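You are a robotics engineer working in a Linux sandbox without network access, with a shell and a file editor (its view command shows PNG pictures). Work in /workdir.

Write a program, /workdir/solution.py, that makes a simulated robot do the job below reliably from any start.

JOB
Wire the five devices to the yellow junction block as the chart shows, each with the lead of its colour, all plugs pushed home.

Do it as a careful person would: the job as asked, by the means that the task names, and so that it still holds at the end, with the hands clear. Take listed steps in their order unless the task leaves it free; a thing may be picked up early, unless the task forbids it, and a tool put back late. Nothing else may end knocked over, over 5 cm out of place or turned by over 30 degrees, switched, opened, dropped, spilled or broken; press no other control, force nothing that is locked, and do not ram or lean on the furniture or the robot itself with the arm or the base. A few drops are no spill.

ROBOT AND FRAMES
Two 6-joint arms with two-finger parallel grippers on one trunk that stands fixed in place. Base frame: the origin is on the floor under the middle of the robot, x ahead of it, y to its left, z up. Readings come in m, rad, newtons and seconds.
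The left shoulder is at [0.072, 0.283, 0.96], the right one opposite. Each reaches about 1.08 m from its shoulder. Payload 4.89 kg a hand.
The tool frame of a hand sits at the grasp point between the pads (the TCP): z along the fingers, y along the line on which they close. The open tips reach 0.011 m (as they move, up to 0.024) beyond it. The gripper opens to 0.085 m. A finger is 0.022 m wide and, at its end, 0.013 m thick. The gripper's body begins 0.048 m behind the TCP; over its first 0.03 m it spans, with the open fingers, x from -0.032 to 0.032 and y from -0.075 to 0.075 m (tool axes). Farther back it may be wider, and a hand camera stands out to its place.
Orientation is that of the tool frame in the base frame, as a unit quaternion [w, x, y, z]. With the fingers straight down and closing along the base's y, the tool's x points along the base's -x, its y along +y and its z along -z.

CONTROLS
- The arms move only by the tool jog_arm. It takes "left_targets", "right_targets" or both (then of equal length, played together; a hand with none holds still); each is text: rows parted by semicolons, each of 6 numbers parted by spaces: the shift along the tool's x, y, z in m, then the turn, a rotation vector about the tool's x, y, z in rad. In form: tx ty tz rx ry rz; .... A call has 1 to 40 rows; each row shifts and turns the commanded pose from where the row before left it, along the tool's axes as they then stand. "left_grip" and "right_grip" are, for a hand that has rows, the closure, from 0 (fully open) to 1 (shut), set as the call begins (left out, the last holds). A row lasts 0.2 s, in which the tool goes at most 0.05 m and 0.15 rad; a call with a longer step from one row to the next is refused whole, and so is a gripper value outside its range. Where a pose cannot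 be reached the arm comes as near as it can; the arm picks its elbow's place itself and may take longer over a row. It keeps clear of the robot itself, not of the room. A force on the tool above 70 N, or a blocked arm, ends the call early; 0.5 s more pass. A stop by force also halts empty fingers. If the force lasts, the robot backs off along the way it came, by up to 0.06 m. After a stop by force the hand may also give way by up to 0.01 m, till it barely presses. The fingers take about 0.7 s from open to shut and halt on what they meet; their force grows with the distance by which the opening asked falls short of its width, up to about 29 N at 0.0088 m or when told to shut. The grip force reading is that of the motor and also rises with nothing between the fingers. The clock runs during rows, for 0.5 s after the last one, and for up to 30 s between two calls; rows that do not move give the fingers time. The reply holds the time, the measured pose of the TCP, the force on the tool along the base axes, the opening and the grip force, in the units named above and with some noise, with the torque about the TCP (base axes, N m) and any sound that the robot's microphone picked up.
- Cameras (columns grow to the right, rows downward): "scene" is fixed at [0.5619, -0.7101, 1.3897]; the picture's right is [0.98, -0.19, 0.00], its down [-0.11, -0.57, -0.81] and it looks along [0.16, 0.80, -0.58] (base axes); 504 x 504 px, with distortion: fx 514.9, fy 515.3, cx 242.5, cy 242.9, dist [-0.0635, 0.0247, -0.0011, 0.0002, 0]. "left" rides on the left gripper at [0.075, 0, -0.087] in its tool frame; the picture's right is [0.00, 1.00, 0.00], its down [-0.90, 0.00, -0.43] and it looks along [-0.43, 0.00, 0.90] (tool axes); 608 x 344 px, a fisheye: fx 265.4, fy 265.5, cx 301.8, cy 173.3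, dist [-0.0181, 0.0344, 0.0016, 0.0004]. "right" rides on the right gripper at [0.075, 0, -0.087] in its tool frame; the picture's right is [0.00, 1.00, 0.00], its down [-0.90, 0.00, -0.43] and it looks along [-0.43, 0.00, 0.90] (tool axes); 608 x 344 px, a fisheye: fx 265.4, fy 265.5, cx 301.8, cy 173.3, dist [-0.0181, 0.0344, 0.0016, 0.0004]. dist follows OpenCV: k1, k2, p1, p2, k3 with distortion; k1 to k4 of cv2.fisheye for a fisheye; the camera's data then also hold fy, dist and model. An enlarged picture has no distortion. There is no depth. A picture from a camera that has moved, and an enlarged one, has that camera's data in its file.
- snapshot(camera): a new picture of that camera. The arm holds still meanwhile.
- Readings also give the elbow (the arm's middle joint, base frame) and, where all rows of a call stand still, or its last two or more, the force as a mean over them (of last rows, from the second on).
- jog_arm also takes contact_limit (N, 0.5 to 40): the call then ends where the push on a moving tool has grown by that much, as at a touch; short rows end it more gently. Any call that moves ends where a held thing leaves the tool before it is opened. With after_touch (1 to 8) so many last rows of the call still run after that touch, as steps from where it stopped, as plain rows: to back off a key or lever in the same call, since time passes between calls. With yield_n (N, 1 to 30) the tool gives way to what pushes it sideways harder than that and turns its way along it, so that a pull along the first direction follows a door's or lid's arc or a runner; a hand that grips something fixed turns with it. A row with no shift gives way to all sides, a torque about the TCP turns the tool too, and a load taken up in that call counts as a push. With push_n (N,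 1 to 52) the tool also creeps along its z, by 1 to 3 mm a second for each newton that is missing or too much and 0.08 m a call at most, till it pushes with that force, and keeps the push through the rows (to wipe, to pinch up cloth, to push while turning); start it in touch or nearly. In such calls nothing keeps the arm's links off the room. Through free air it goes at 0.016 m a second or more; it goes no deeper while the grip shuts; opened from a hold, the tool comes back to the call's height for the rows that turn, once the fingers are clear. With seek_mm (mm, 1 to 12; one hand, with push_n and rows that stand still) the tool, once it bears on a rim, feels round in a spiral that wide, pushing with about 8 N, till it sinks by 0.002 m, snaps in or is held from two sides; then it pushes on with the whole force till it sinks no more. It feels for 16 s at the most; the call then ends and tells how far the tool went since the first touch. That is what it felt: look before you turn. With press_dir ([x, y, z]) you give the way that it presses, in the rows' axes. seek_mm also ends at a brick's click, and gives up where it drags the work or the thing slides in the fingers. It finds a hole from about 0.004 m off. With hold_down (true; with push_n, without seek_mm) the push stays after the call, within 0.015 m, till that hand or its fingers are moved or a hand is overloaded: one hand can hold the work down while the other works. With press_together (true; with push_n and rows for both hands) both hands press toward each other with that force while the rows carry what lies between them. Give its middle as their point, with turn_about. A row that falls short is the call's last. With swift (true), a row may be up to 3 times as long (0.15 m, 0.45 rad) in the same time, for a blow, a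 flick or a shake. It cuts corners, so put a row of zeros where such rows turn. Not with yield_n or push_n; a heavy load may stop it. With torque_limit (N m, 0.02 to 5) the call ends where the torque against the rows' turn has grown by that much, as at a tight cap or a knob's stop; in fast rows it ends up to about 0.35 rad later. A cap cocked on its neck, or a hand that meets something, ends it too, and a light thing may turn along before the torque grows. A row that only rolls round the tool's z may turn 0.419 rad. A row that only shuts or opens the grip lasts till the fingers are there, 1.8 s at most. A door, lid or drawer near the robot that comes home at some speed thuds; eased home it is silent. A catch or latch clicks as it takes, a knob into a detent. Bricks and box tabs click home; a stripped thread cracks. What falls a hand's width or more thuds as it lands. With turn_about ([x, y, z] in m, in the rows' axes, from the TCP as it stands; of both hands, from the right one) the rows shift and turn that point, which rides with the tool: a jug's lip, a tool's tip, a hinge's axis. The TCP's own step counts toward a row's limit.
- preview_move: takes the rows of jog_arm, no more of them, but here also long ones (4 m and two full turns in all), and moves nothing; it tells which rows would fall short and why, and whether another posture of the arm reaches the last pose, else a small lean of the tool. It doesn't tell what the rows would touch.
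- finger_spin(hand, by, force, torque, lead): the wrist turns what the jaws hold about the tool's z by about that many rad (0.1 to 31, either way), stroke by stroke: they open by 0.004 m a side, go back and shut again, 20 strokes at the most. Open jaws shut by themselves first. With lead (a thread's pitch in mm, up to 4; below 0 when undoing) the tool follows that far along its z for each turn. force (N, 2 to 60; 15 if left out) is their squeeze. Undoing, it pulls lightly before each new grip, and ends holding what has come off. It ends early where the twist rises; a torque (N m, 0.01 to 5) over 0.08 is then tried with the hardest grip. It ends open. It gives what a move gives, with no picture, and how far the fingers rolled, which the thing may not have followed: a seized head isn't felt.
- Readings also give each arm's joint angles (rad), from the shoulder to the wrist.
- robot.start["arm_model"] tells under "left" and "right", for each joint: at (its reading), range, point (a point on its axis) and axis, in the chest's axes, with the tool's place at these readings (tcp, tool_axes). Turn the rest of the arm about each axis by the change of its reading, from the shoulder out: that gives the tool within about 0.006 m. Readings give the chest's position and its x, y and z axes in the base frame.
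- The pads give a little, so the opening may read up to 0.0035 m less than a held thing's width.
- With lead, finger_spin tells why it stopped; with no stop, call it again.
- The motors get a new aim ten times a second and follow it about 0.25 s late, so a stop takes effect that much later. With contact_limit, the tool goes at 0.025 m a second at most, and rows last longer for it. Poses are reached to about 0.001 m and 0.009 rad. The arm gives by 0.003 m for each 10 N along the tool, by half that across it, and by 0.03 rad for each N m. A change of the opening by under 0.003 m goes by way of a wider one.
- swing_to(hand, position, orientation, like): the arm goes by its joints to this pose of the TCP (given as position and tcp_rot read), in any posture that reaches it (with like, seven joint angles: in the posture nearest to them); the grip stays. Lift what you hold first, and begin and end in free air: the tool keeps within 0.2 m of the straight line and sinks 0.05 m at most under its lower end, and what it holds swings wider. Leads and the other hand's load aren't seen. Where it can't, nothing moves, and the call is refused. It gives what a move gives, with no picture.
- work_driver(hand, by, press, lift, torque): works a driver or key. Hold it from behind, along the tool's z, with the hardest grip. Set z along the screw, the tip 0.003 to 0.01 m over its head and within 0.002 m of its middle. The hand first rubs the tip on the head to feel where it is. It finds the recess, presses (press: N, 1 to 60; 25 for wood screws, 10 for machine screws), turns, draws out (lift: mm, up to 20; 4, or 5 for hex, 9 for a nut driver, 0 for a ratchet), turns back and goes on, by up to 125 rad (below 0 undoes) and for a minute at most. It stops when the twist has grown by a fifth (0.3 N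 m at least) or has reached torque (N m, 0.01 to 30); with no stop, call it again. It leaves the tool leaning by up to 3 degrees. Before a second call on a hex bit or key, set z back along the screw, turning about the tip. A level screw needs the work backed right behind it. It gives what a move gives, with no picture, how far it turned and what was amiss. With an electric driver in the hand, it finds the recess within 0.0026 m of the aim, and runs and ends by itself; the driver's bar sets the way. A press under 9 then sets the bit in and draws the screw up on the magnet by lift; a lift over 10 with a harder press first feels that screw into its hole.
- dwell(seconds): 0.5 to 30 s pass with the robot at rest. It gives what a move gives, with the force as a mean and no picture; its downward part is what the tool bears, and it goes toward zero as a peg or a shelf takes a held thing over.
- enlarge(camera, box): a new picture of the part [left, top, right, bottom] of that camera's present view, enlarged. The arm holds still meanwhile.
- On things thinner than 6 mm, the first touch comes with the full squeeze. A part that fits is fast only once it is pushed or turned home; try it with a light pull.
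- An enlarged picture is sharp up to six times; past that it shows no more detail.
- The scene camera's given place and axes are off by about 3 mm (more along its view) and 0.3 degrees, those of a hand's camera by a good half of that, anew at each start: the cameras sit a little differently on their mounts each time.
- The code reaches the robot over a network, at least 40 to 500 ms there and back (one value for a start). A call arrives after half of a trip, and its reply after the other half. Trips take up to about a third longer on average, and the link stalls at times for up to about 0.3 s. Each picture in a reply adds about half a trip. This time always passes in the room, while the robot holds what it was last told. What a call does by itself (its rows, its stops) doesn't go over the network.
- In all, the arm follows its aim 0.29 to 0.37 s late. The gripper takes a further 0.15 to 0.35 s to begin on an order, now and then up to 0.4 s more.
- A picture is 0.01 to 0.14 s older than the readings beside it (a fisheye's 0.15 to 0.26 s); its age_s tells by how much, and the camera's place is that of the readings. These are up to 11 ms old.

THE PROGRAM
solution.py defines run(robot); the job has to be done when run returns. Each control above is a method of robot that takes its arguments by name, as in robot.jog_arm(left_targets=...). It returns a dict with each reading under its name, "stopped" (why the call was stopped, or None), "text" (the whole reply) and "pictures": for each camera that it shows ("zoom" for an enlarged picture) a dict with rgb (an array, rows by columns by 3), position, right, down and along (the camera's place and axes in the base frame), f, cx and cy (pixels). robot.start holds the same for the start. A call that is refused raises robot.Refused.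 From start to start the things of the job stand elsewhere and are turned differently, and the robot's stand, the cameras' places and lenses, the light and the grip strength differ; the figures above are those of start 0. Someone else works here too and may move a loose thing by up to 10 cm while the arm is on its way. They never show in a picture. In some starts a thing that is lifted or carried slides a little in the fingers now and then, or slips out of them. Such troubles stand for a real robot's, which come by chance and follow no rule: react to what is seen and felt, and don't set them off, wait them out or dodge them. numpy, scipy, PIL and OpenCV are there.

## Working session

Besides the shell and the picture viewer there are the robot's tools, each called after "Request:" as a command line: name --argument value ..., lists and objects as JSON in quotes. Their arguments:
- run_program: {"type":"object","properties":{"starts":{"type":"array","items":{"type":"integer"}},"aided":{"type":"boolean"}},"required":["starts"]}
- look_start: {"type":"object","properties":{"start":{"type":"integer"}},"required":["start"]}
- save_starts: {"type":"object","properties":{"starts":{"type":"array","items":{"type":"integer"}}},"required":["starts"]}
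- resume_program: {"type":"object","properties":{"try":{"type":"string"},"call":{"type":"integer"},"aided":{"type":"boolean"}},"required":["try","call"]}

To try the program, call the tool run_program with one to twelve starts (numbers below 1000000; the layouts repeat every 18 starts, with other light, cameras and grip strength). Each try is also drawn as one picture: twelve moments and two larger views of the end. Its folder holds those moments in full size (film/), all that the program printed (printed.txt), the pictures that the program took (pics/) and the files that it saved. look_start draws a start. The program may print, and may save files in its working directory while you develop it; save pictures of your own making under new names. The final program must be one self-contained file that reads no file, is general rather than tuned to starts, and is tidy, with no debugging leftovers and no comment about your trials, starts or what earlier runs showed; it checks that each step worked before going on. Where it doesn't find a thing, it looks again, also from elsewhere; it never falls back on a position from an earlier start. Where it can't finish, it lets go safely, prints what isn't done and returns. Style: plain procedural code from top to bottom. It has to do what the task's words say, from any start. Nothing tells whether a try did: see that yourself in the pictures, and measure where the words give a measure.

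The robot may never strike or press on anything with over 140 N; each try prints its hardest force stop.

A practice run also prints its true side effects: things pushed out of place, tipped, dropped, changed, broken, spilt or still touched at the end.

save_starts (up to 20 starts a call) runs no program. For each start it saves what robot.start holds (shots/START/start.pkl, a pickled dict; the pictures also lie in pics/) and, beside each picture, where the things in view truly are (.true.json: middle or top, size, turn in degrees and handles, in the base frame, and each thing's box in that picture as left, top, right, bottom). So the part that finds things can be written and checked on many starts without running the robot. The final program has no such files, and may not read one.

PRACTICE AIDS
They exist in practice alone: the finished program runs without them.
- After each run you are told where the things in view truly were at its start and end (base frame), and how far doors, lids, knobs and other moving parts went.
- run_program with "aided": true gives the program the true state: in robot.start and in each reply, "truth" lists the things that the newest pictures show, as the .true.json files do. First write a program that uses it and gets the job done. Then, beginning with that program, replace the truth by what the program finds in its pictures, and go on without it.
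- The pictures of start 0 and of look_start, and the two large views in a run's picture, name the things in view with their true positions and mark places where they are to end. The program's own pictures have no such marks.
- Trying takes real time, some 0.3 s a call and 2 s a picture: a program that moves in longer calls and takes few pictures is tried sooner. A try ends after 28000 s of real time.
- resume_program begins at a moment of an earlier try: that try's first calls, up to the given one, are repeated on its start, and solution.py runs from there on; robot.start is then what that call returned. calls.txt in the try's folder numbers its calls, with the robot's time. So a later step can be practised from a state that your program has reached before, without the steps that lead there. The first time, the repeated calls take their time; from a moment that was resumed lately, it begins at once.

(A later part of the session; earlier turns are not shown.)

Request:
run_program --starts '[1026,1153,1280,1407,1534,1661,1788,1915,2042]'

```text
start 1026: the program ran to its end; ended at 1094 s after 322 calls; force stops 0; side effects: none; picture: runs/022_start1026/film.png
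truly, at the start (base frame, m): green lead middle [0.589, 0.283, 0.743]; green plug middle [0.698, 0.318, 0.746], turned -95.0 degrees; green plug middle [0.69, 0.228, 0.746], turned -95.0 degrees; red lead middle [0.625, 0.125, 0.743]; red plug middle [0.721, 0.181, 0.746], turned -82.0 degrees; red plug middle [0.737, 0.101, 0.746], turned -82.0 degrees; white lead middle [0.679, 0.032, 0.743]; white plug middle [0.792, 0.046, 0.746], turned -107.0 degrees; white plug middle [0.768, -0.041, 0.746], turned -105.0 degrees; blue lead middle [0.653, -0.147, 0.745]; blue plug middle [0.745, -0.09, 0.746], turned -85.0 degrees; blue plug middle [0.77, -0.176, 0.746], turned -84.0 degrees; yellow lead middle [0.647, -0.153, 0.743]; yellow plug middle [0.769, -0.133, 0.746], turned -103.0 degrees; yellow plug middle [0.728, -0.223, 0.746], turned -100.0 degrees
truly, at the end (base frame, m): green lead middle [0.74, 0.074, 0.777]; green plug middle [0.824, -0.035, 0.785], turned -90.0 degrees; green plug middle [0.824, 0.18, 0.785], turned -90.0 degrees; red lead middle [0.733, 0.147, 0.764]; red plug middle [0.824, 0.25, 0.785], turned -90.0 degrees; red plug middle [0.824, 0.045, 0.785], turned -91.0 degrees; white lead middle [0.73, 0.016, 0.762]; white plug middle [0.824, 0.11, 0.784], turned -90.0 degrees; white plug middle [0.824, -0.075, 0.785], turned -90.0 degrees; blue lead middle [0.723, -0.142, 0.763]; blue plug middle [0.824, -0.115, 0.785], turned -90.0 degrees; blue plug middle [0.824, -0.18, 0.785], turned -90.0 degrees; yellow lead middle [0.747, -0.121, 0.78]; yellow plug middle [0.824, -0.25, 0.785], turned -90.0 degrees; yellow plug middle [0.824, 0.005, 0.785], turned -90.0 degrees
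All five devices are wired.

start 1153: the program ran to its end; ended at 1175 s after 308 calls; force stops 0; side effects: none; picture: runs/022_start1153/film.png
truly, at the start (base frame, m): green lead middle [0.639, 0.27, 0.743]; green plug middle [0.753, 0.27, 0.746], turned -113.0 degrees; green plug middle [0.718, 0.188, 0.746], turned -114.0 degrees; red lead middle [0.679, 0.221, 0.744]; red plug middle [0.793, 0.205, 0.746], turned -121.0 degrees; red plug middle [0.745, 0.128, 0.746], turned -121.0 degrees; white lead middle [0.735, 0.055, 0.743]; white plug middle [0.842, 0.095, 0.746], turned -92.0 degrees; white plug middle [0.838, 0.005, 0.746], turned -92.0 degrees; blue lead middle [0.636, -0.015, 0.743]; blue plug middle [0.723, 0.058, 0.747], turned -72.0 degrees; blue plug middle [0.75, -0.028, 0.746], turned -73.0 degrees; yellow lead middle [0.715, -0.26, 0.743]; yellow plug middle [0.781, -0.166, 0.746], turned -58.0 degrees; yellow plug middle [0.829, -0.242, 0.746], turned -58.0 degrees
truly, at the end (base frame, m): green lead middle [0.79, 0.124, 0.778]; green plug middle [0.874, 0.015, 0.785], turned -90.0 degrees; green plug middle [0.874, 0.23, 0.785], turned -90.0 degrees; red lead middle [0.782, 0.196, 0.765]; red plug middle [0.874, 0.3, 0.785], turned -90.0 degrees; red plug middle [0.874, 0.095, 0.785], turned -90.0 degrees; white lead middle [0.78, 0.067, 0.763]; white plug middle [0.874, 0.16, 0.785], turned -90.0 degrees; white plug middle [0.874, -0.025, 0.785], turned -90.0 degrees; blue lead middle [0.772, -0.098, 0.764]; blue plug middle [0.874, -0.065, 0.785], turned -90.0 degrees; blue plug middle [0.874, -0.13, 0.785], turned -90.0 degrees; yellow lead middle [0.798, -0.073, 0.782]; yellow plug middle [0.874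, -0.2, 0.785], turned -91.0 degrees; yellow plug middle [0.874, 0.055, 0.785], turned -89.0 degrees
All five devices are wired.

start 1280: the program ran to its end; ended at 1059 s after 296 calls; force stops 0; side effects: none; picture: runs/022_start1280/film.png
truly, at the start (base frame, m): green lead middle [0.65, 0.1, 0.743]; green plug middle [0.76, 0.13, 0.746], turned -98.0 degrees; green plug middle [0.748, 0.041, 0.746], turned -98.0 degrees; red lead middle [0.623, -0.078, 0.743]; red plug middle [0.718, -0.014, 0.746], turned -79.0 degrees; red plug middle [0.735, -0.103, 0.746], turned -79.0 degrees; white lead middle [0.691, -0.196, 0.743]; white plug middle [0.796, -0.152, 0.746], turned -91.0 degrees; white plug middle [0.796, -0.242, 0.746], turned -90.0 degrees; blue lead middle [0.646, -0.237, 0.744]; blue plug middle [0.757, -0.203, 0.746], turned -93.0 degrees; blue plug middle [0.745, -0.291, 0.746], turned -96.0 degrees; yellow lead middle [0.573, -0.321, 0.743]; yellow plug middle [0.67, -0.259, 0.747], turned -77.0 degrees; yellow plug middle [0.684, -0.348, 0.746], turned -82.0 degrees
truly, at the end (base frame, m): green lead middle [0.74, -0.027, 0.776]; green plug middle [0.824, -0.135, 0.785], turned -91.0 degrees; green plug middle [0.824, 0.08, 0.785], turned -90.0 degrees; red lead middle [0.733, 0.046, 0.763]; red plug middle [0.824, 0.15, 0.785], turned -90.0 degrees; red plug middle [0.824, -0.055, 0.785], turned -90.0 degrees; white lead middle [0.73, -0.085, 0.764]; white plug middle [0.824, 0.01, 0.785], turned -91.0 degrees; white plug middle [0.824, -0.175, 0.785], turned -91.0 degrees; blue lead middle [0.722, -0.249, 0.764]; blue plug middle [0.824, -0.215, 0.785], turned -90.0 degrees; blue plug middle [0.824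, -0.28, 0.785], turned -90.0 degrees; yellow lead middle [0.749, -0.223, 0.783]; yellow plug middle [0.824, -0.35, 0.785], turned -91.0 degrees; yellow plug middle [0.824, -0.095, 0.785], turned -89.0 degrees
All five devices are wired.

start 1407: the program ran to its end; ended at 928 s after 294 calls; force stops 0; side effects: none; picture: runs/022_start1407/film.png
truly, at the start (base frame, m): green lead middle [0.636, 0.048, 0.743]; green plug middle [0.722, 0.126, 0.746], turned -71.0 degrees; green plug middle [0.746, 0.042, 0.746], turned -68.0 degrees; red lead middle [0.686, 0.045, 0.744]; red plug middle [0.795, 0.084, 0.746], turned -95.0 degrees; red plug middle [0.786, -0.006, 0.746], turned -90.0 degrees; white lead middle [0.656, -0.165, 0.743]; white plug middle [0.704, -0.074, 0.746], turned -59.0 degrees; white plug middle [0.776, -0.134, 0.746], turned -56.0 degrees; blue lead middle [0.654, -0.195, 0.745]; blue plug middle [0.768, -0.193, 0.747], turned -110.0 degrees; blue plug middle [0.734, -0.275, 0.746], turned -113.0 degrees; yellow lead middle [0.649, -0.405, 0.743]; yellow plug middle [0.756, -0.363, 0.746], turned -92.0 degrees; yellow plug middle [0.753, -0.453, 0.746], turned -92.0 degrees
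truly, at the end (base frame, m): green lead middle [0.739, -0.027, 0.776]; green plug middle [0.824, -0.135, 0.785], turned -90.0 degrees; green plug middle [0.824, 0.08, 0.785], turned -90.0 degrees; red lead middle [0.733, 0.046, 0.764]; red plug middle [0.824, 0.15, 0.785], turned -89.0 degrees; red plug middle [0.824, -0.055, 0.785], turned -90.0 degrees; white lead middle [0.73, -0.083, 0.763]; white plug middle [0.824, 0.01, 0.784], turned -90.0 degrees; white plug middle [0.824, -0.175, 0.785], turned -90.0 degrees; blue lead middle [0.722, -0.25, 0.763]; blue plug middle [0.824, -0.215, 0.785], turned -90.0 degrees; blue plug middle [0.824, -0.28, 0.785], turned -89.0 degrees; yellow lead middle [0.751, -0.222, 0.782]; yellow plug middle [0.824, -0.35, 0.785], turned -90.0 degrees; yellow plug middle [0.824, -0.095, 0.785], turned -90.0 degrees
All five devices are wired.

start 1534: the program ran to its end; ended at 1004 s after 296 calls; force stops 0; side effects: none; picture: runs/022_start1534/film.png
truly, at the start (base frame, m): green lead middle [0.679, 0.199, 0.743]; green plug middle [0.764, 0.275, 0.746], turned -71.0 degrees; green plug middle [0.793, 0.189, 0.746], turned -71.0 degrees; red lead middle [0.593, -0.067, 0.743]; red plug middle [0.683, 0.005, 0.746], turned -75.0 degrees; red plug middle [0.706, -0.082, 0.746], turned -75.0 degrees; white lead middle [0.671, -0.222, 0.743]; white plug middle [0.76, -0.152, 0.746], turned -79.0 degrees; white plug middle [0.784, -0.239, 0.746], turned -73.0 degrees; blue lead middle [0.644, -0.242, 0.744]; blue plug middle [0.747, -0.207, 0.746], turned -95.0 degrees; blue plug middle [0.752, -0.285, 0.746], turned -93.0 degrees; yellow lead middle [0.619, -0.411, 0.743]; yellow plug middle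 [0.711, -0.343, 0.746], turned -77.0 degrees; yellow plug middle [0.732, -0.43, 0.746], turned -77.0 degrees
truly, at the end (base frame, m): green lead middle [0.74, -0.026, 0.776]; green plug middle [0.824, -0.135, 0.785], turned -90.0 degrees; green plug middle [0.824, 0.08, 0.785], turned -90.0 degrees; red lead middle [0.733, 0.047, 0.763]; red plug middle [0.824, 0.15, 0.785], turned -90.0 degrees; red plug middle [0.824, -0.055, 0.785], turned -91.0 degrees; white lead middle [0.73, -0.082, 0.762]; white plug middle [0.824, 0.01, 0.785], turned -90.0 degrees; white plug middle [0.824, -0.175, 0.785], turned -92.0 degrees; blue lead middle [0.721, -0.249, 0.763]; blue plug middle [0.824, -0.215, 0.785], turned -89.0 degrees; blue plug middle [0.824, -0.28, 0.785], turned -90.0 degrees; yellow lead middle [0.748, -0.223, 0.782]; yellow plug middle [0.824, -0.35, 0.785], turned -91.0 degrees; yellow plug middle [0.824, -0.095, 0.785], turned -89.0 degrees
All five devices are wired.

start 1661: the program ran to its end; ended at 904 s after 265 calls; force stops 0; side effects: none; picture: runs/022_start1661/film.png
truly, at the start (base frame, m): green lead middle [0.721, 0.282, 0.743]; green plug middle [0.814, 0.348, 0.746], turned -78.0 degrees; green plug middle [0.833, 0.26, 0.746], turned -78.0 degrees; red lead middle [0.725, 0.119, 0.743]; red plug middle [0.809, 0.197, 0.746], turned -70.0 degrees; red plug middle [0.839, 0.112, 0.746], turned -70.0 degrees; white lead middle [0.708, 0.002, 0.743]; white plug middle [0.818, 0.036, 0.746], turned -96.0 degrees; white plug middle [0.808, -0.054, 0.746], turned -96.0 degrees; blue lead middle [0.675, -0.175, 0.743]; blue plug middle [0.762, -0.101, 0.746], turned -73.0 degrees; blue plug middle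 [0.788, -0.187, 0.746], turned -73.0 degrees; yellow lead middle [0.732, -0.263, 0.743]; yellow plug middle [0.842, -0.232, 0.746], turned -97.0 degrees; yellow plug middle [0.83, -0.321, 0.746], turned -97.0 degrees
truly, at the end (base frame, m): green lead middle [0.79, 0.075, 0.778]; green plug middle [0.874, -0.034, 0.785], turned -92.0 degrees; green plug middle [0.874, 0.18, 0.785], turned -90.0 degrees; red lead middle [0.782, 0.147, 0.765]; red plug middle [0.874, 0.25, 0.785], turned -90.0 degrees; red plug middle [0.874, 0.045, 0.785], turned -90.0 degrees; white lead middle [0.78, 0.017, 0.763]; white plug middle [0.874, 0.11, 0.785], turned -90.0 degrees; white plug middle [0.874, -0.075, 0.785], turned -90.0 degrees; blue lead middle [0.772, -0.148, 0.763]; blue plug middle [0.874, -0.115, 0.785], turned -90.0 degrees; blue plug middle [0.874, -0.18, 0.785], turned -90.0 degrees; yellow lead middle [0.799, -0.123, 0.782]; yellow plug middle [0.874, -0.25, 0.785], turned -91.0 degrees; yellow plug middle [0.874, 0.005, 0.785], turned -89.0 degrees
All five devices are wired.

start 1788: the program ran to its end; ended at 967 s after 277 calls; force stops 0; side effects: none; picture: runs/022_start1788/film.png
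truly, at the start (base frame, m): green lead middle [0.619, 0.242, 0.742]; green plug middle [0.731, 0.267, 0.746], turned -100.0 degrees; green plug middle [0.714, 0.179, 0.747], turned -100.0 degrees; red lead middle [0.702, 0.17, 0.743]; red plug middle [0.802, 0.226, 0.746], turned -84.0 degrees; red plug middle [0.812, 0.137, 0.746], turned -84.0 degrees; white lead middle [0.688, 0.041, 0.743]; white plug middle [0.79, 0.095, 0.746], turned -85.0 degrees; white plug middle [0.797, 0.005, 0.746], turned -85.0 degrees; blue lead middle [0.716, -0.09, 0.743]; blue plug middle [0.825, -0.055, 0.746], turned -95.0 degrees; blue plug middle [0.817, -0.144, 0.746], turned -95.0 degrees; yellow lead middle [0.704, -0.276, 0.743]; yellow plug middle [0.801, -0.216, 0.746], turned -81.0 degrees; yellow plug middle [0.814, -0.305, 0.746], turned -81.0 degrees
truly, at the end (base frame, m): green lead middle [0.79, 0.124, 0.777]; green plug middle [0.874, 0.015, 0.785], turned -91.0 degrees; green plug middle [0.874, 0.23, 0.785], turned -90.0 degrees; red lead middle [0.782, 0.197, 0.764]; red plug middle [0.874, 0.3, 0.785], turned -90.0 degrees; red plug middle [0.874, 0.095, 0.785], turned -91.0 degrees; white lead middle [0.78, 0.068, 0.762]; white plug middle [0.874, 0.16, 0.785], turned -90.0 degrees; white plug middle [0.874, -0.025, 0.784], turned -91.0 degrees; blue lead middle [0.772, -0.098, 0.763]; blue plug middle [0.874, -0.065, 0.785], turned -90.0 degrees; blue plug middle [0.874, -0.13, 0.785], turned -90.0 degrees; yellow lead middle [0.798, -0.072, 0.782]; yellow plug middle [0.874, -0.2, 0.785], turned -91.0 degrees; yellow plug middle [0.874, 0.055, 0.785], turned -90.0 degrees
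All five devices are wired.

start 1915: the program ran to its end; ended at 1100 s after 337 calls; force stops 0; side effects: none; picture: runs/022_start1915/film.png
truly, at the start (base frame, m): green lead middle [0.737, 0.306, 0.743]; green plug middle [0.844, 0.346, 0.746], turned -92.0 degrees; green plug middle [0.841, 0.256, 0.746], turned -92.0 degrees; red lead middle [0.681, 0.165, 0.743]; red plug middle [0.795, 0.157, 0.746], turned -117.0 degrees; red plug middle [0.754, 0.077, 0.746], turned -117.0 degrees; white lead middle [0.724, 0.012, 0.743]; white plug middle [0.826, 0.067, 0.746], turned -87.0 degrees; white plug middle [0.831, -0.023, 0.746], turned -87.0 degrees; blue lead middle [0.671, -0.085, 0.743]; blue plug middle [0.786, -0.083, 0.746], turned -113.0 degrees; blue plug middle [0.751, -0.167, 0.746], turned -113.0 degrees; yellow lead middle [0.673, -0.28, 0.743]; yellow plug middle [0.783, -0.246, 0.746], turned -96.0 degrees; yellow plug middle [0.773, -0.336, 0.746], turned -96.0 degrees
truly, at the end (base frame, m): green lead middle [0.791, 0.075, 0.776]; green plug middle [0.874, -0.035, 0.785], turned -91.0 degrees; green plug middle [0.874, 0.18, 0.785], turned -90.0 degrees; red lead middle [0.783, 0.146, 0.764]; red plug middle [0.874, 0.25, 0.785], turned -90.0 degrees; red plug middle [0.874, 0.045, 0.785], turned -91.0 degrees; white lead middle [0.78, 0.014, 0.763]; white plug middle [0.874, 0.11, 0.785], turned -90.0 degrees; white plug middle [0.874, -0.075, 0.785], turned -90.0 degrees; blue lead middle [0.792, -0.112, 0.768]; blue plug middle [0.874, -0.115, 0.785], turned -90.0 degrees; blue plug middle [0.874, -0.18, 0.785], turned -89.0 degrees; yellow lead middle [0.796, -0.119, 0.77]; yellow plug middle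 [0.874, -0.249, 0.785], turned -92.0 degrees; yellow plug middle [0.874, 0.005, 0.785], turned -90.0 degrees
All five devices are wired.

start 2042: the program ran to its end; ended at 978 s after 293 calls; force stops 0; side effects: none; picture: runs/022_start2042/film.png
truly, at the start (base frame, m): green lead middle [0.698, 0.388, 0.743]; green plug middle [0.812, 0.397, 0.746], turned -109.0 degrees; green plug middle [0.783, 0.311, 0.746], turned -109.0 degrees; red lead middle [0.675, 0.229, 0.743]; red plug middle [0.788, 0.245, 0.746], turned -105.0 degrees; red plug middle [0.765, 0.158, 0.746], turned -105.0 degrees; white lead middle [0.658, 0.048, 0.743]; white plug middle [0.765, 0.087, 0.746], turned -93.0 degrees; white plug middle [0.76, -0.003, 0.746], turned -93.0 degrees; blue lead middle [0.639, -0.112, 0.743]; blue plug middle [0.737, -0.053, 0.746], turned -83.0 degrees; blue plug middle [0.749, -0.143, 0.746], turned -83.0 degrees; yellow lead middle [0.652, -0.243, 0.743]; yellow plug middle [0.758, -0.2, 0.746], turned -91.0 degrees; yellow plug middle [0.757, -0.29, 0.746], turned -91.0 degrees
truly, at the end (base frame, m): green lead middle [0.74, 0.125, 0.778]; green plug middle [0.824, 0.015, 0.785], turned -91.0 degrees; green plug middle [0.824, 0.23, 0.785], turned -90.0 degrees; red lead middle [0.732, 0.197, 0.765]; red plug middle [0.824, 0.3, 0.785], turned -90.0 degrees; red plug middle [0.824, 0.096, 0.785], turned -91.0 degrees; white lead middle [0.73, 0.067, 0.763]; white plug middle [0.824, 0.16, 0.785], turned -90.0 degrees; white plug middle [0.824, -0.025, 0.785], turned -90.0 degrees; blue lead middle [0.722, -0.098, 0.764]; blue plug middle [0.824, -0.065, 0.785], turned -90.0 degrees; blue plug middle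 [0.824, -0.13, 0.785], turned -90.0 degrees; yellow lead middle [0.747, -0.072, 0.781]; yellow plug middle [0.824, -0.2, 0.785], turned -90.0 degrees; yellow plug middle [0.824, 0.055, 0.785], turned -90.0 degrees
All five devices are wired.
```

```bash
cd /workdir && ls runs/022_start1915 runs/022_start1915/film; sed -n '1,3p;30,40p' runs/022_start1915/calls.txt | cut -c1-260; cat dev/end.py
```

```text
runs/022_start1915:
calls.txt
film
film.png
pics
printed.txt
solution.py

runs/022_start1915/film:
00_0s.png
01_31s.png
02_87s.png
03_132s.png
04_174s.png
05_252s.png
06_314s.png
07_445s.png
08_558s.png
09_715s.png
10_1027s.png
11_1100s.png
1 2.2 s jog_arm
2 2.4 s snapshot
3 2.7 s snapshot
30 96.7 s jog_arm
31 96.9 s snapshot
32 97.3 s snapshot
33 101.5 s jog_arm
34 101.7 s enlarge
35 104.2 s jog_arm
36 104.4 s enlarge
37 108.8 s jog_arm
38 111.0 s jog_arm
39 114.5 s jog_arm
40 131.6 s jog_arm
"""end.py prefix : gap (mm) of each seated plug over time"""
exec(open('/workdir/dev/lib.py').read())
for run in [r for r in RUNS if r.startswith(sys.argv[1])]:
    job,S=fake_job(run); H={}
    for n,t,f,T,last in S:
        for p in T:
            c=np.array(p['centre'])
            if p['name'].endswith('plug') and abs(c[2]-0.785)<0.003 and job.middle[0]-c[0]<0.025:
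                k=p['name'][0]+'%+.3f'%(round((c[1]-job.middle[1])/0.005)*0.005); g=round((job.middle[0]-0.016-c[0])*1000)
                H.setdefault(k,[])
                if not H[k] or H[k][-1][1]!=g: H[k].append((int(t),g))
    print(run,{k:v for k,v in H.items() if any(g for t,g in v)})
```

View /workdir/runs/022_start1915/film.png

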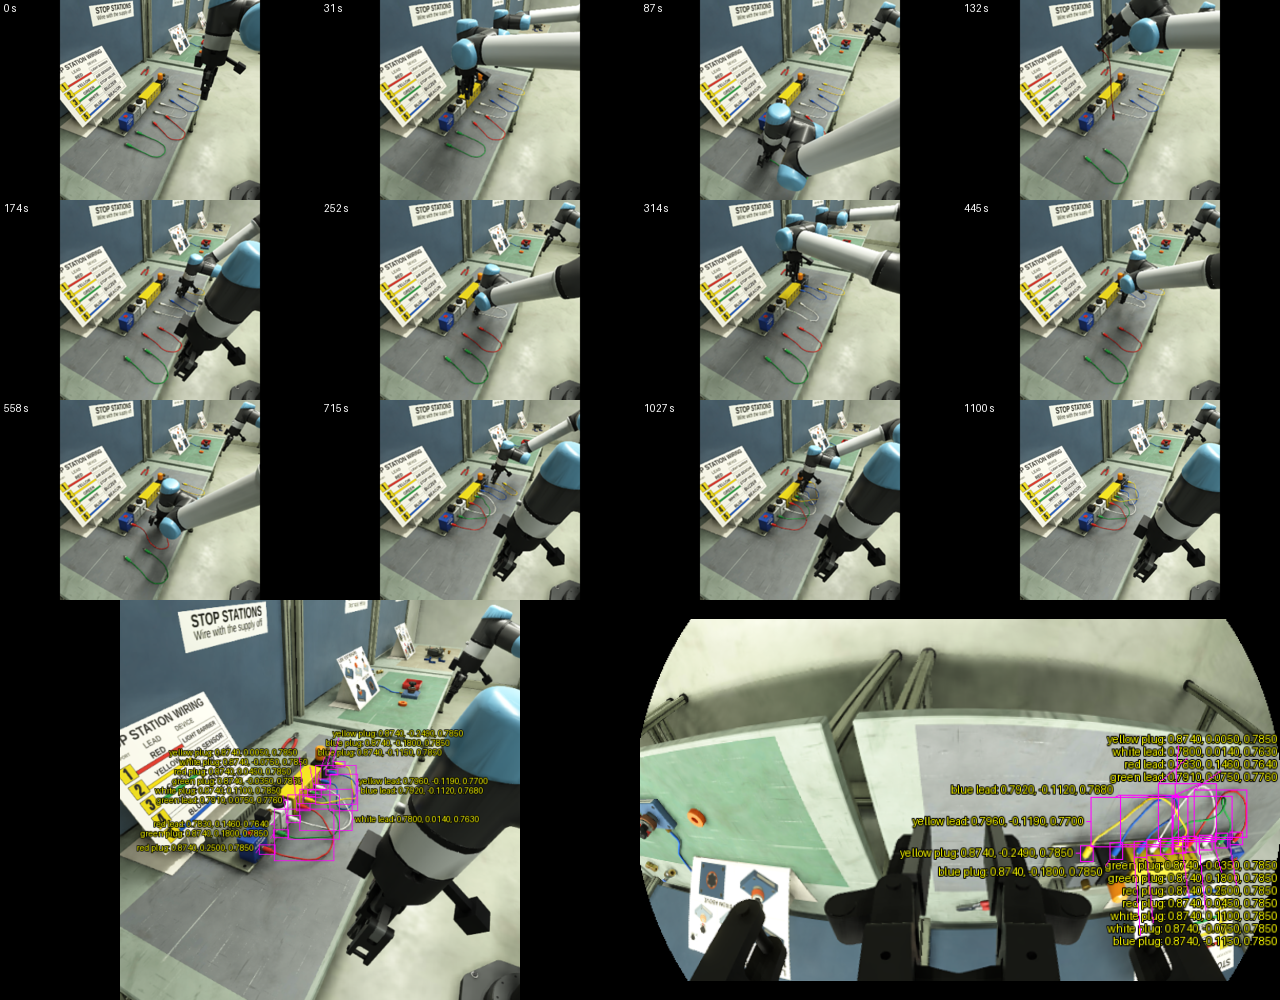

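Request:
run_program --starts '[2169,2296,2423,2550,2677,2804,2931,3058,3185]'

```text
start 2169: the program ran to its end; ended at 969 s after 293 calls; force stops 0; side effects: none; picture: runs/023_start2169/film.png
truly, at the start (base frame, m): green lead middle [0.677, 0.249, 0.743]; green plug middle [0.765, 0.322, 0.746], turned -74.0 degrees; green plug middle [0.79, 0.235, 0.746], turned -74.0 degrees; red lead middle [0.663, 0.035, 0.744]; red plug middle [0.785, 0.034, 0.746], turned -109.0 degrees; red plug middle [0.729, -0.057, 0.747], turned -120.0 degrees; white lead middle [0.671, -0.058, 0.743]; white plug middle [0.777, -0.013, 0.746], turned -89.0 degrees; white plug middle [0.776, -0.103, 0.746], turned -90.0 degrees; blue lead middle [0.644, -0.186, 0.743]; blue plug middle [0.754, -0.155, 0.746], turned -98.0 degrees; blue plug middle [0.742, -0.245, 0.746], turned -98.0 degrees; yellow lead middle [0.634, -0.332, 0.743]; yellow plug middle [0.746, -0.311, 0.746], turned -103.0 degrees; yellow plug middle [0.727, -0.399, 0.746], turned -102.0 degrees
truly, at the end (base frame, m): green lead middle [0.741, 0.024, 0.776]; green plug middle [0.824, -0.085, 0.784], turned -91.0 degrees; green plug middle [0.824, 0.13, 0.785], turned -90.0 degrees; red lead middle [0.733, 0.095, 0.763]; red plug middle [0.824, 0.2, 0.785], turned -89.0 degrees; red plug middle [0.824, -0.005, 0.785], turned -90.0 degrees; white lead middle [0.73, -0.033, 0.763]; white plug middle [0.824, 0.06, 0.785], turned -90.0 degrees; white plug middle [0.824, -0.125, 0.785], turned -90.0 degrees; blue lead middle [0.74, -0.164, 0.767]; blue plug middle [0.824, -0.165, 0.785], turned -90.0 degrees; blue plug middle [0.824, -0.23, 0.785], turned -90.0 degrees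; yellow lead middle [0.747, -0.17, 0.77]; yellow plug middle [0.824, -0.299, 0.785], turned -93.0 degrees; yellow plug middle [0.824, -0.045, 0.785], turned -90.0 degrees
All five devices are wired.

start 2296: the program ran to its end; ended at 985 s after 289 calls; force stops 0; side effects: none; picture: runs/023_start2296/film.png
truly, at the start (base frame, m): green lead middle [0.657, 0.252, 0.743]; green plug middle [0.723, 0.345, 0.746], turned -59.0 degrees; green plug middle [0.77, 0.268, 0.746], turned -59.0 degrees; red lead middle [0.625, 0.039, 0.744]; red plug middle [0.725, 0.095, 0.746], turned -84.0 degrees; red plug middle [0.734, 0.006, 0.746], turned -83.0 degrees; white lead middle [0.686, -0.006, 0.743]; white plug middle [0.784, 0.052, 0.746], turned -82.0 degrees; white plug middle [0.796, -0.037, 0.746], turned -82.0 degrees; blue lead middle [0.678, -0.155, 0.743]; blue plug middle [0.766, -0.082, 0.746], turned -74.0 degrees; blue plug middle [0.791, -0.169, 0.746], turned -74.0 degrees; yellow lead middle [0.657, -0.364, 0.743]; yellow plug middle [0.734, -0.279, 0.746], turned -65.0 degrees; yellow plug middle [0.771, -0.361, 0.746], turned -65.0 degrees
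truly, at the end (base frame, m): green lead middle [0.74, 0.074, 0.777]; green plug middle [0.824, -0.035, 0.785], turned -91.0 degrees; green plug middle [0.824, 0.18, 0.785], turned -90.0 degrees; red lead middle [0.733, 0.146, 0.762]; red plug middle [0.824, 0.25, 0.785], turned -90.0 degrees; red plug middle [0.824, 0.045, 0.785], turned -91.0 degrees; white lead middle [0.73, 0.018, 0.763]; white plug middle [0.824, 0.11, 0.785], turned -90.0 degrees; white plug middle [0.824, -0.075, 0.785], turned -91.0 degrees; blue lead middle [0.722, -0.148, 0.763]; blue plug middle [0.824, -0.115, 0.785], turned -90.0 degrees; blue plug middle [0.824, -0.18, 0.785], turned -90.0 degrees; yellow lead middle [0.751, -0.123, 0.783]; yellow plug middle [0.824, -0.25, 0.785], turned -91.0 degrees; yellow plug middle [0.824, 0.005, 0.785], turned -90.0 degrees
All five devices are wired.

start 2423: the program ran to its end; ended at 1009 s after 278 calls; force stops 0; side effects: none; picture: runs/023_start2423/film.png
truly, at the start (base frame, m): green lead middle [0.616, 0.33, 0.743]; green plug middle [0.73, 0.334, 0.746], turned -111.0 degrees; green plug middle [0.698, 0.25, 0.746], turned -111.0 degrees; red lead middle [0.668, 0.172, 0.743]; red plug middle [0.782, 0.18, 0.746], turned -109.0 degrees; red plug middle [0.753, 0.095, 0.746], turned -109.0 degrees; white lead middle [0.653, 0.001, 0.743]; white plug middle [0.759, 0.043, 0.746], turned -91.0 degrees; white plug middle [0.757, -0.047, 0.746], turned -91.0 degrees; blue lead middle [0.644, -0.11, 0.743]; blue plug middle [0.757, -0.092, 0.746], turned -104.0 degrees; blue plug middle [0.735, -0.179, 0.746], turned -104.0 degrees; yellow lead middle [0.665, -0.303, 0.743]; yellow plug middle [0.775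, -0.272, 0.746], turned -97.0 degrees; yellow plug middle [0.763, -0.361, 0.746], turned -97.0 degrees
truly, at the end (base frame, m): green lead middle [0.74, 0.074, 0.778]; green plug middle [0.824, -0.035, 0.785], turned -90.0 degrees; green plug middle [0.824, 0.18, 0.785], turned -89.0 degrees; red lead middle [0.732, 0.147, 0.765]; red plug middle [0.824, 0.25, 0.785], turned -90.0 degrees; red plug middle [0.824, 0.045, 0.785], turned -90.0 degrees; white lead middle [0.73, 0.017, 0.763]; white plug middle [0.824, 0.11, 0.785], turned -90.0 degrees; white plug middle [0.824, -0.075, 0.785], turned -90.0 degrees; blue lead middle [0.722, -0.148, 0.764]; blue plug middle [0.824, -0.115, 0.785], turned -90.0 degrees; blue plug middle [0.824, -0.18, 0.785], turned -90.0 degrees; yellow lead middle [0.747, -0.122, 0.782]; yellow plug middle [0.824, -0.25, 0.785], turned -91.0 degrees; yellow plug middle [0.824, 0.005, 0.785], turned -90.0 degrees
All five devices are wired.

start 2550: the program ran to its end; ended at 1132 s after 316 calls; force stops 0; side effects: none; picture: runs/023_start2550/film.png
truly, at the start (base frame, m): green lead middle [0.712, 0.392, 0.743]; green plug middle [0.825, 0.382, 0.746], turned -118.0 degrees; green plug middle [0.783, 0.303, 0.746], turned -118.0 degrees; red lead middle [0.69, 0.194, 0.743]; red plug middle [0.795, 0.237, 0.746], turned -91.0 degrees; red plug middle [0.794, 0.147, 0.746], turned -91.0 degrees; white lead middle [0.721, 0.005, 0.743]; white plug middle [0.805, 0.083, 0.746], turned -70.0 degrees; white plug middle [0.835, -0.002, 0.746], turned -70.0 degrees; blue lead middle [0.684, -0.127, 0.743]; blue plug middle [0.772, -0.053, 0.746], turned -73.0 degrees; blue plug middle [0.798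, -0.139, 0.746], turned -73.0 degrees; yellow lead middle [0.729, -0.247, 0.743]; yellow plug middle [0.836, -0.206, 0.746], turned -92.0 degrees; yellow plug middle [0.833, -0.296, 0.746], turned -92.0 degrees
truly, at the end (base frame, m): green lead middle [0.79, 0.124, 0.778]; green plug middle [0.874, 0.015, 0.785], turned -90.0 degrees; green plug middle [0.874, 0.23, 0.785], turned -90.0 degrees; red lead middle [0.782, 0.197, 0.765]; red plug middle [0.874, 0.3, 0.785], turned -90.0 degrees; red plug middle [0.874, 0.095, 0.785], turned -91.0 degrees; white lead middle [0.78, 0.067, 0.763]; white plug middle [0.874, 0.16, 0.785], turned -89.0 degrees; white plug middle [0.874, -0.025, 0.785], turned -90.0 degrees; blue lead middle [0.772, -0.098, 0.763]; blue plug middle [0.874, -0.065, 0.785], turned -90.0 degrees; blue plug middle [0.874, -0.13, 0.785], turned -90.0 degrees; yellow lead middle [0.799, -0.073, 0.783]; yellow plug middle [0.874, -0.2, 0.785], turned -91.0 degrees; yellow plug middle [0.874, 0.055, 0.785], turned -89.0 degrees
All five devices are wired.

start 2677: the program ran to its end; ended at 932 s after 278 calls; force stops 0; side effects: none; picture: runs/023_start2677/film.png
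truly, at the start (base frame, m): green lead middle [0.642, 0.29, 0.743]; green plug middle [0.742, 0.347, 0.746], turned -83.0 degrees; green plug middle [0.752, 0.257, 0.746], turned -83.0 degrees; red lead middle [0.596, 0.039, 0.743]; red plug middle [0.684, 0.111, 0.746], turned -74.0 degrees; red plug middle [0.709, 0.025, 0.746], turned -74.0 degrees; white lead middle [0.674, 0.047, 0.744]; white plug middle [0.79, 0.042, 0.746], turned -118.0 degrees; white plug middle [0.747, -0.038, 0.746], turned -118.0 degrees; blue lead middle [0.632, -0.141, 0.743]; blue plug middle [0.737, -0.097, 0.746], turned -91.0 degrees; blue plug middle [0.736, -0.187, 0.746], turned -91.0 degrees; yellow lead middle [0.655, -0.281, 0.743]; yellow plug middle [0.765, -0.251, 0.746], turned -98.0 degrees; yellow plug middle [0.753, -0.34, 0.746], turned -98.0 degrees
truly, at the end (base frame, m): green lead middle [0.739, 0.074, 0.777]; green plug middle [0.824, -0.035, 0.785], turned -90.0 degrees; green plug middle [0.824, 0.18, 0.785], turned -90.0 degrees; red lead middle [0.734, 0.15, 0.764]; red plug middle [0.824, 0.25, 0.785], turned -89.0 degrees; red plug middle [0.824, 0.045, 0.785], turned -91.0 degrees; white lead middle [0.73, 0.014, 0.763]; white plug middle [0.824, 0.11, 0.785], turned -90.0 degrees; white plug middle [0.824, -0.075, 0.785], turned -90.0 degrees; blue lead middle [0.722, -0.149, 0.763]; blue plug middle [0.824, -0.115, 0.785], turned -90.0 degrees; blue plug middle [0.824, -0.18, 0.785], turned -90.0 degrees; yellow lead middle [0.746, -0.122, 0.781]; yellow plug middle [0.824, -0.25, 0.785], turned -91.0 degrees; yellow plug middle [0.824, 0.005, 0.785], turned -90.0 degrees
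All five devices are wired.

start 2804: the program ran to its end; ended at 938 s after 264 calls; force stops 0; side effects: none; picture: runs/023_start2804/film.png
truly, at the start (base frame, m): green lead middle [0.745, 0.282, 0.743]; green plug middle [0.86, 0.279, 0.746], turned -114.0 degrees; green plug middle [0.823, 0.197, 0.746], turned -114.0 degrees; red lead middle [0.723, 0.095, 0.743]; red plug middle [0.833, 0.062, 0.746], turned -130.0 degrees; red plug middle [0.775, -0.007, 0.746], turned -130.0 degrees; white lead middle [0.696, -0.119, 0.743]; white plug middle [0.798, -0.068, 0.746], turned -86.0 degrees; white plug middle [0.804, -0.157, 0.746], turned -86.0 degrees; blue lead middle [0.693, -0.22, 0.743]; blue plug middle [0.806, -0.206, 0.746], turned -106.0 degrees; blue plug middle [0.781, -0.293, 0.746], turned -106.0 degrees; yellow lead middle [0.7, -0.398, 0.743]; yellow plug middle [0.811, -0.372, 0.746], turned -100.0 degrees; yellow plug middle [0.796, -0.461, 0.746], turned -100.0 degrees
truly, at the end (base frame, m): green lead middle [0.792, -0.025, 0.779]; green plug middle [0.874, -0.134, 0.785], turned -92.0 degrees; green plug middle [0.874, 0.08, 0.785], turned -90.0 degrees; red lead middle [0.782, 0.046, 0.765]; red plug middle [0.874, 0.15, 0.785], turned -90.0 degrees; red plug middle [0.874, -0.055, 0.785], turned -90.0 degrees; white lead middle [0.78, -0.083, 0.763]; white plug middle [0.874, 0.01, 0.785], turned -90.0 degrees; white plug middle [0.874, -0.175, 0.785], turned -90.0 degrees; blue lead middle [0.772, -0.247, 0.764]; blue plug middle [0.874, -0.215, 0.785], turned -90.0 degrees; blue plug middle [0.874, -0.28, 0.785], turned -90.0 degrees; yellow lead middle [0.8, -0.223, 0.782]; yellow plug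 middle [0.874, -0.35, 0.785], turned -91.0 degrees; yellow plug middle [0.874, -0.095, 0.785], turned -89.0 degrees
All five devices are wired.

start 2931: the program ran to its end; ended at 1296 s after 352 calls; force stops 0; side effects: none; picture: runs/023_start2931/film.png
truly, at the start (base frame, m): green lead middle [0.621, 0.239, 0.742]; green plug middle [0.723, 0.29, 0.746], turned -87.0 degrees; green plug middle [0.728, 0.2, 0.747], turned -86.0 degrees; red lead middle [0.743, 0.185, 0.743]; red plug middle [0.847, 0.232, 0.746], turned -89.0 degrees; red plug middle [0.848, 0.142, 0.746], turned -89.0 degrees; white lead middle [0.737, 0.061, 0.743]; white plug middle [0.845, 0.101, 0.746], turned -94.0 degrees; white plug middle [0.839, 0.011, 0.746], turned -94.0 degrees; blue lead middle [0.693, -0.066, 0.743]; blue plug middle [0.759, 0.026, 0.747], turned -73.0 degrees; blue plug middle [0.786, -0.06, 0.746], turned -73.0 degrees; yellow lead middle [0.604, -0.115, 0.739]; yellow plug middle [0.715, -0.089, 0.747], turned -100.0 degrees; yellow plug middle [0.699, -0.178, 0.746], turned -100.0 degrees
truly, at the end (base frame, m): green lead middle [0.789, 0.123, 0.776]; green plug middle [0.874, 0.015, 0.785], turned -90.0 degrees; green plug middle [0.874, 0.23, 0.785], turned -90.0 degrees; red lead middle [0.783, 0.197, 0.763]; red plug middle [0.874, 0.3, 0.785], turned -90.0 degrees; red plug middle [0.874, 0.095, 0.785], turned -90.0 degrees; white lead middle [0.78, 0.065, 0.763]; white plug middle [0.874, 0.16, 0.785], turned -90.0 degrees; white plug middle [0.874, -0.025, 0.785], turned -90.0 degrees; blue lead middle [0.786, -0.12, 0.767]; blue plug middle [0.874, -0.065, 0.785], turned -90.0 degrees; blue plug middle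 [0.874, -0.13, 0.785], turned -90.0 degrees; yellow lead middle [0.799, -0.071, 0.776]; yellow plug middle [0.874, -0.2, 0.785], turned -91.0 degrees; yellow plug middle [0.874, 0.055, 0.785], turned -90.0 degrees
All five devices are wired.

start 3058: the program ran to its end; ended at 941 s after 281 calls; force stops 0; side effects: none; picture: runs/023_start3058/film.png
truly, at the start (base frame, m): green lead middle [0.601, 0.222, 0.743]; green plug middle [0.668, 0.313, 0.746], turned -58.0 degrees; green plug middle [0.714, 0.239, 0.746], turned -62.0 degrees; red lead middle [0.687, 0.155, 0.743]; red plug middle [0.787, 0.211, 0.746], turned -85.0 degrees; red plug middle [0.796, 0.122, 0.746], turned -84.0 degrees; white lead middle [0.687, -0.006, 0.743]; white plug middle [0.792, 0.039, 0.746], turned -90.0 degrees; white plug middle [0.793, -0.051, 0.746], turned -90.0 degrees; blue lead middle [0.622, -0.156, 0.744]; blue plug middle [0.719, -0.098, 0.746], turned -83.0 degrees; blue plug middle [0.732, -0.187, 0.746], turned -84.0 degrees; yellow lead middle [0.628, -0.188, 0.743]; yellow plug middle [0.735, -0.142, 0.746], turned -88.0 degrees; yellow plug middle [0.732, -0.232, 0.746], turned -90.0 degrees
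truly, at the end (base frame, m): green lead middle [0.74, 0.075, 0.778]; green plug middle [0.824, -0.035, 0.785], turned -91.0 degrees; green plug middle [0.824, 0.18, 0.785], turned -90.0 degrees; red lead middle [0.732, 0.147, 0.765]; red plug middle [0.824, 0.25, 0.785], turned -90.0 degrees; red plug middle [0.824, 0.045, 0.785], turned -91.0 degrees; white lead middle [0.73, 0.017, 0.763]; white plug middle [0.824, 0.11, 0.785], turned -90.0 degrees; white plug middle [0.824, -0.075, 0.785], turned -90.0 degrees; blue lead middle [0.722, -0.148, 0.763]; blue plug middle [0.824, -0.115, 0.785], turned -90.0 degrees; blue plug middle [0.824, -0.18, 0.785], turned -90.0 degrees; yellow lead middle [0.749, -0.123, 0.782]; yellow plug middle [0.824, -0.25, 0.785], turned -90.0 degrees; yellow plug middle [0.824, 0.005, 0.785], turned -90.0 degrees
All five devices are wired.

start 3185: the program ran to its end; ended at 920 s after 277 calls; force stops 0; side effects: none; picture: runs/023_start3185/film.png
truly, at the start (base frame, m): green lead middle [0.736, 0.375, 0.743]; green plug middle [0.848, 0.4, 0.746], turned -101.0 degrees; green plug middle [0.831, 0.311, 0.746], turned -101.0 degrees; red lead middle [0.681, 0.222, 0.743]; red plug middle [0.792, 0.248, 0.746], turned -100.0 degrees; red plug middle [0.776, 0.16, 0.746], turned -100.0 degrees; white lead middle [0.685, 0.058, 0.743]; white plug middle [0.784, 0.116, 0.746], turned -83.0 degrees; white plug middle [0.795, 0.026, 0.746], turned -83.0 degrees; blue lead middle [0.703, -0.092, 0.743]; blue plug middle [0.798, -0.027, 0.746], turned -79.0 degrees; blue plug middle [0.815, -0.116, 0.746], turned -79.0 degrees; yellow lead middle [0.642, -0.207, 0.743]; yellow plug middle [0.754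, -0.183, 0.746], turned -101.0 degrees; yellow plug middle [0.737, -0.271, 0.746], turned -101.0 degrees
truly, at the end (base frame, m): green lead middle [0.79, 0.125, 0.778]; green plug middle [0.874, 0.015, 0.785], turned -91.0 degrees; green plug middle [0.874, 0.23, 0.785], turned -90.0 degrees; red lead middle [0.782, 0.197, 0.765]; red plug middle [0.874, 0.3, 0.785], turned -90.0 degrees; red plug middle [0.874, 0.095, 0.785], turned -91.0 degrees; white lead middle [0.78, 0.067, 0.763]; white plug middle [0.874, 0.16, 0.785], turned -90.0 degrees; white plug middle [0.874, -0.025, 0.785], turned -90.0 degrees; blue lead middle [0.772, -0.098, 0.763]; blue plug middle [0.874, -0.065, 0.785], turned -91.0 degrees; blue plug middle [0.874, -0.13, 0.785], turned -90.0 degrees; yellow lead middle [0.797, -0.072, 0.781]; yellow plug middle [0.874, -0.2, 0.785], turned -90.0 degrees; yellow plug middle [0.874, 0.055, 0.785], turned -90.0 degrees
All five devices are wired.
```

```bash
cd /workdir && cat > dev/epi.py <<'EOF'
import sys,glob,re
for d in sorted(sum([glob.glob('/workdir/runs/%s_*'%a) for a in sys.argv[1:]],[])):
    C=[(float(l.split()[1]),l.split()[3][0]) for l in open(d+'/calls.txt') if len(l.split())>3]
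    s=''.join(c for _,c in C); starts=[m.start() for m in re.finditer('jss',s)][2:]
    out=[]
    for a,b in zip(starts,starts[1:]+[len(s)]):
        e=s[a+3:b]; k=re.sub(r'j+',lambda m:str(len(m.group())),e)
        out.append(k+'@%d'%C[a][0] if k not in ('1e1e8','1e1e4e4') else {'1e1e8':'P','1e1e4e4':'J'}[k])
    print(d.split('/')[-1],' '.join(out))
EOF
python3 dev/epi.py 022 023; python3 dev/epi.py 021 | head -3; cat dev/at.py
```

```text
022_start1026 P P P 1e9@213 1e9@271 1e9@331 J J J J J J J J J 1e1e4e65@737
022_start1153 P P 1e1e5@180 P P J J J J J J J J J 1e1e4e66@779
022_start1280 P P P P J J J J J J J J J 1e1e4e66@679
022_start1407 P P J J 1e@228 J 1e1e2@276 J J J 1e1e4e3@406 J J J 1e1e4e65@573
022_start1534 P P P P J J J J J J J J J 1e1e4e66@644
022_start1661 P P J J J J J J J J J 1e1e4e65@533
022_start1788 1e1e5@33 P P J J J J J J J J J 1e1e4e65@588
022_start1915 P P J J J 1e@280 1e@288 1e@297 1e@304 1e@313 10@322 J 1e1e6@427 1e@455 J J J J J J 1e1e4e65@730
022_start2042 1e9@29 P J J J 1e1e4e4e4e6@263 J J J J J J 1e1e4e66@611
023_start2169 P P J J J 1e1e4e4e4e6@264 J J J J J J 1e1e4e65@610
023_start2296 P P J J J 1e1e5@282 J J J J 1e1e5@481 J J 1e1e4e65@606
023_start2423 1e1e5@34 P P J J J J J J J J J 1e1e4e66@624
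023_start2550 P P P P P J J J J J J 1e1e4e4e4@589 J J 1e1e4e66@761
023_start2677 P 1e9@90 J J 1e9@227 J J J J J J J 1e1e4e65@571
023_start2804 1e9@32 P J J J J J J J J J 1e1e4e65@564
023_start2931 P P P P J J J J J J J J P P P 1e7@848 J 1e1e4e65@920
023_start3058 P P P J J J J J J J J J 1e1e4e66@579
023_start3185 P P J J J J J 1e1e5@347 J J J J 1e1e4e65@553
021_start104 1e9@35 P J J J J J J J J J 1e1e4e66@573
021_start90 1e1e5@30 P P P 1e1e6@244 1e1e6@279 1e1e6@311 1e1e6@343 1e7@375 1e9@410 1e1e4e4e4e6@472 1e7@554 J J J 1e@706 1e1e4e4e4e6@713 J J J J J P J 1e1e4e65@1137
021_start93 P 1e9@93 J J 1e@221 J J J J J J J 1e1e4e65@509
"""at.py run t0 t1 out [kinds] : sheet of the pictures taken between two times"""
import sys,glob,os,json,cv2,numpy as np
def pictures(run):
    d='/workdir/runs/'+run
    calls=[l.split() for l in open(d+'/calls.txt')]
    shots=[(int(c[0]),float(c[1])) for c in calls if len(c)>3 and c[3] in('snapshot','enlarge')]
    fs=sorted([f for f in glob.glob(d+'/pics/*.png') if not os.path.basename(f).startswith('000')],key=lambda f:int(os.path.basename(f).split('_')[0]))
    return [(n,t,f) for (n,t),f in zip(shots,fs)],len(shots),len(fs)
if __name__=='__main__':
    P,a,b=pictures(sys.argv[1]); print(a,b)
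    kinds=sys.argv[5].split(',') if len(sys.argv)>5 else ['left','right','zoom']
    ims=[]
    for n,t,f in P:
        if float(sys.argv[2])<=t<=float(sys.argv[3]) and any(k in f.split('/')[-1] for k in kinds):
            im=cv2.imread(f); s=min(608/im.shape[1],344/im.shape[0]); im=cv2.resize(im,None,fx=s,fy=s,interpolation=cv2.INTER_AREA)
            cv2.putText(im,'%s #%d t%.0f'%(os.path.basename(f)[:-4],n,t),(3,15),0,0.5,(0,255,255),1); ims.append(im)
    rows=[[]]
    for im in ims:
        if sum(i.shape[1] for i in rows[-1])+im.shape[1]>1830: rows.append([])
        rows[-1].append(im)
    out=np.zeros((344*len(rows),1830,3),np.uint8)
    for r,row in enumerate(rows):
        x=0
        for im in row: out[r*344:r*344+im.shape[0],x:x+im.shape[1]]=im[:344]; x+=im.shape[1]
    cv2.imwrite(sys.argv[4],out); print(out.shape)
```

```bash
cd /workdir && python3 dev/at.py 022_start1915 240 470 /tmp/a.png left,zoom
```

```text
93 93
(2752, 1830, 3)
```

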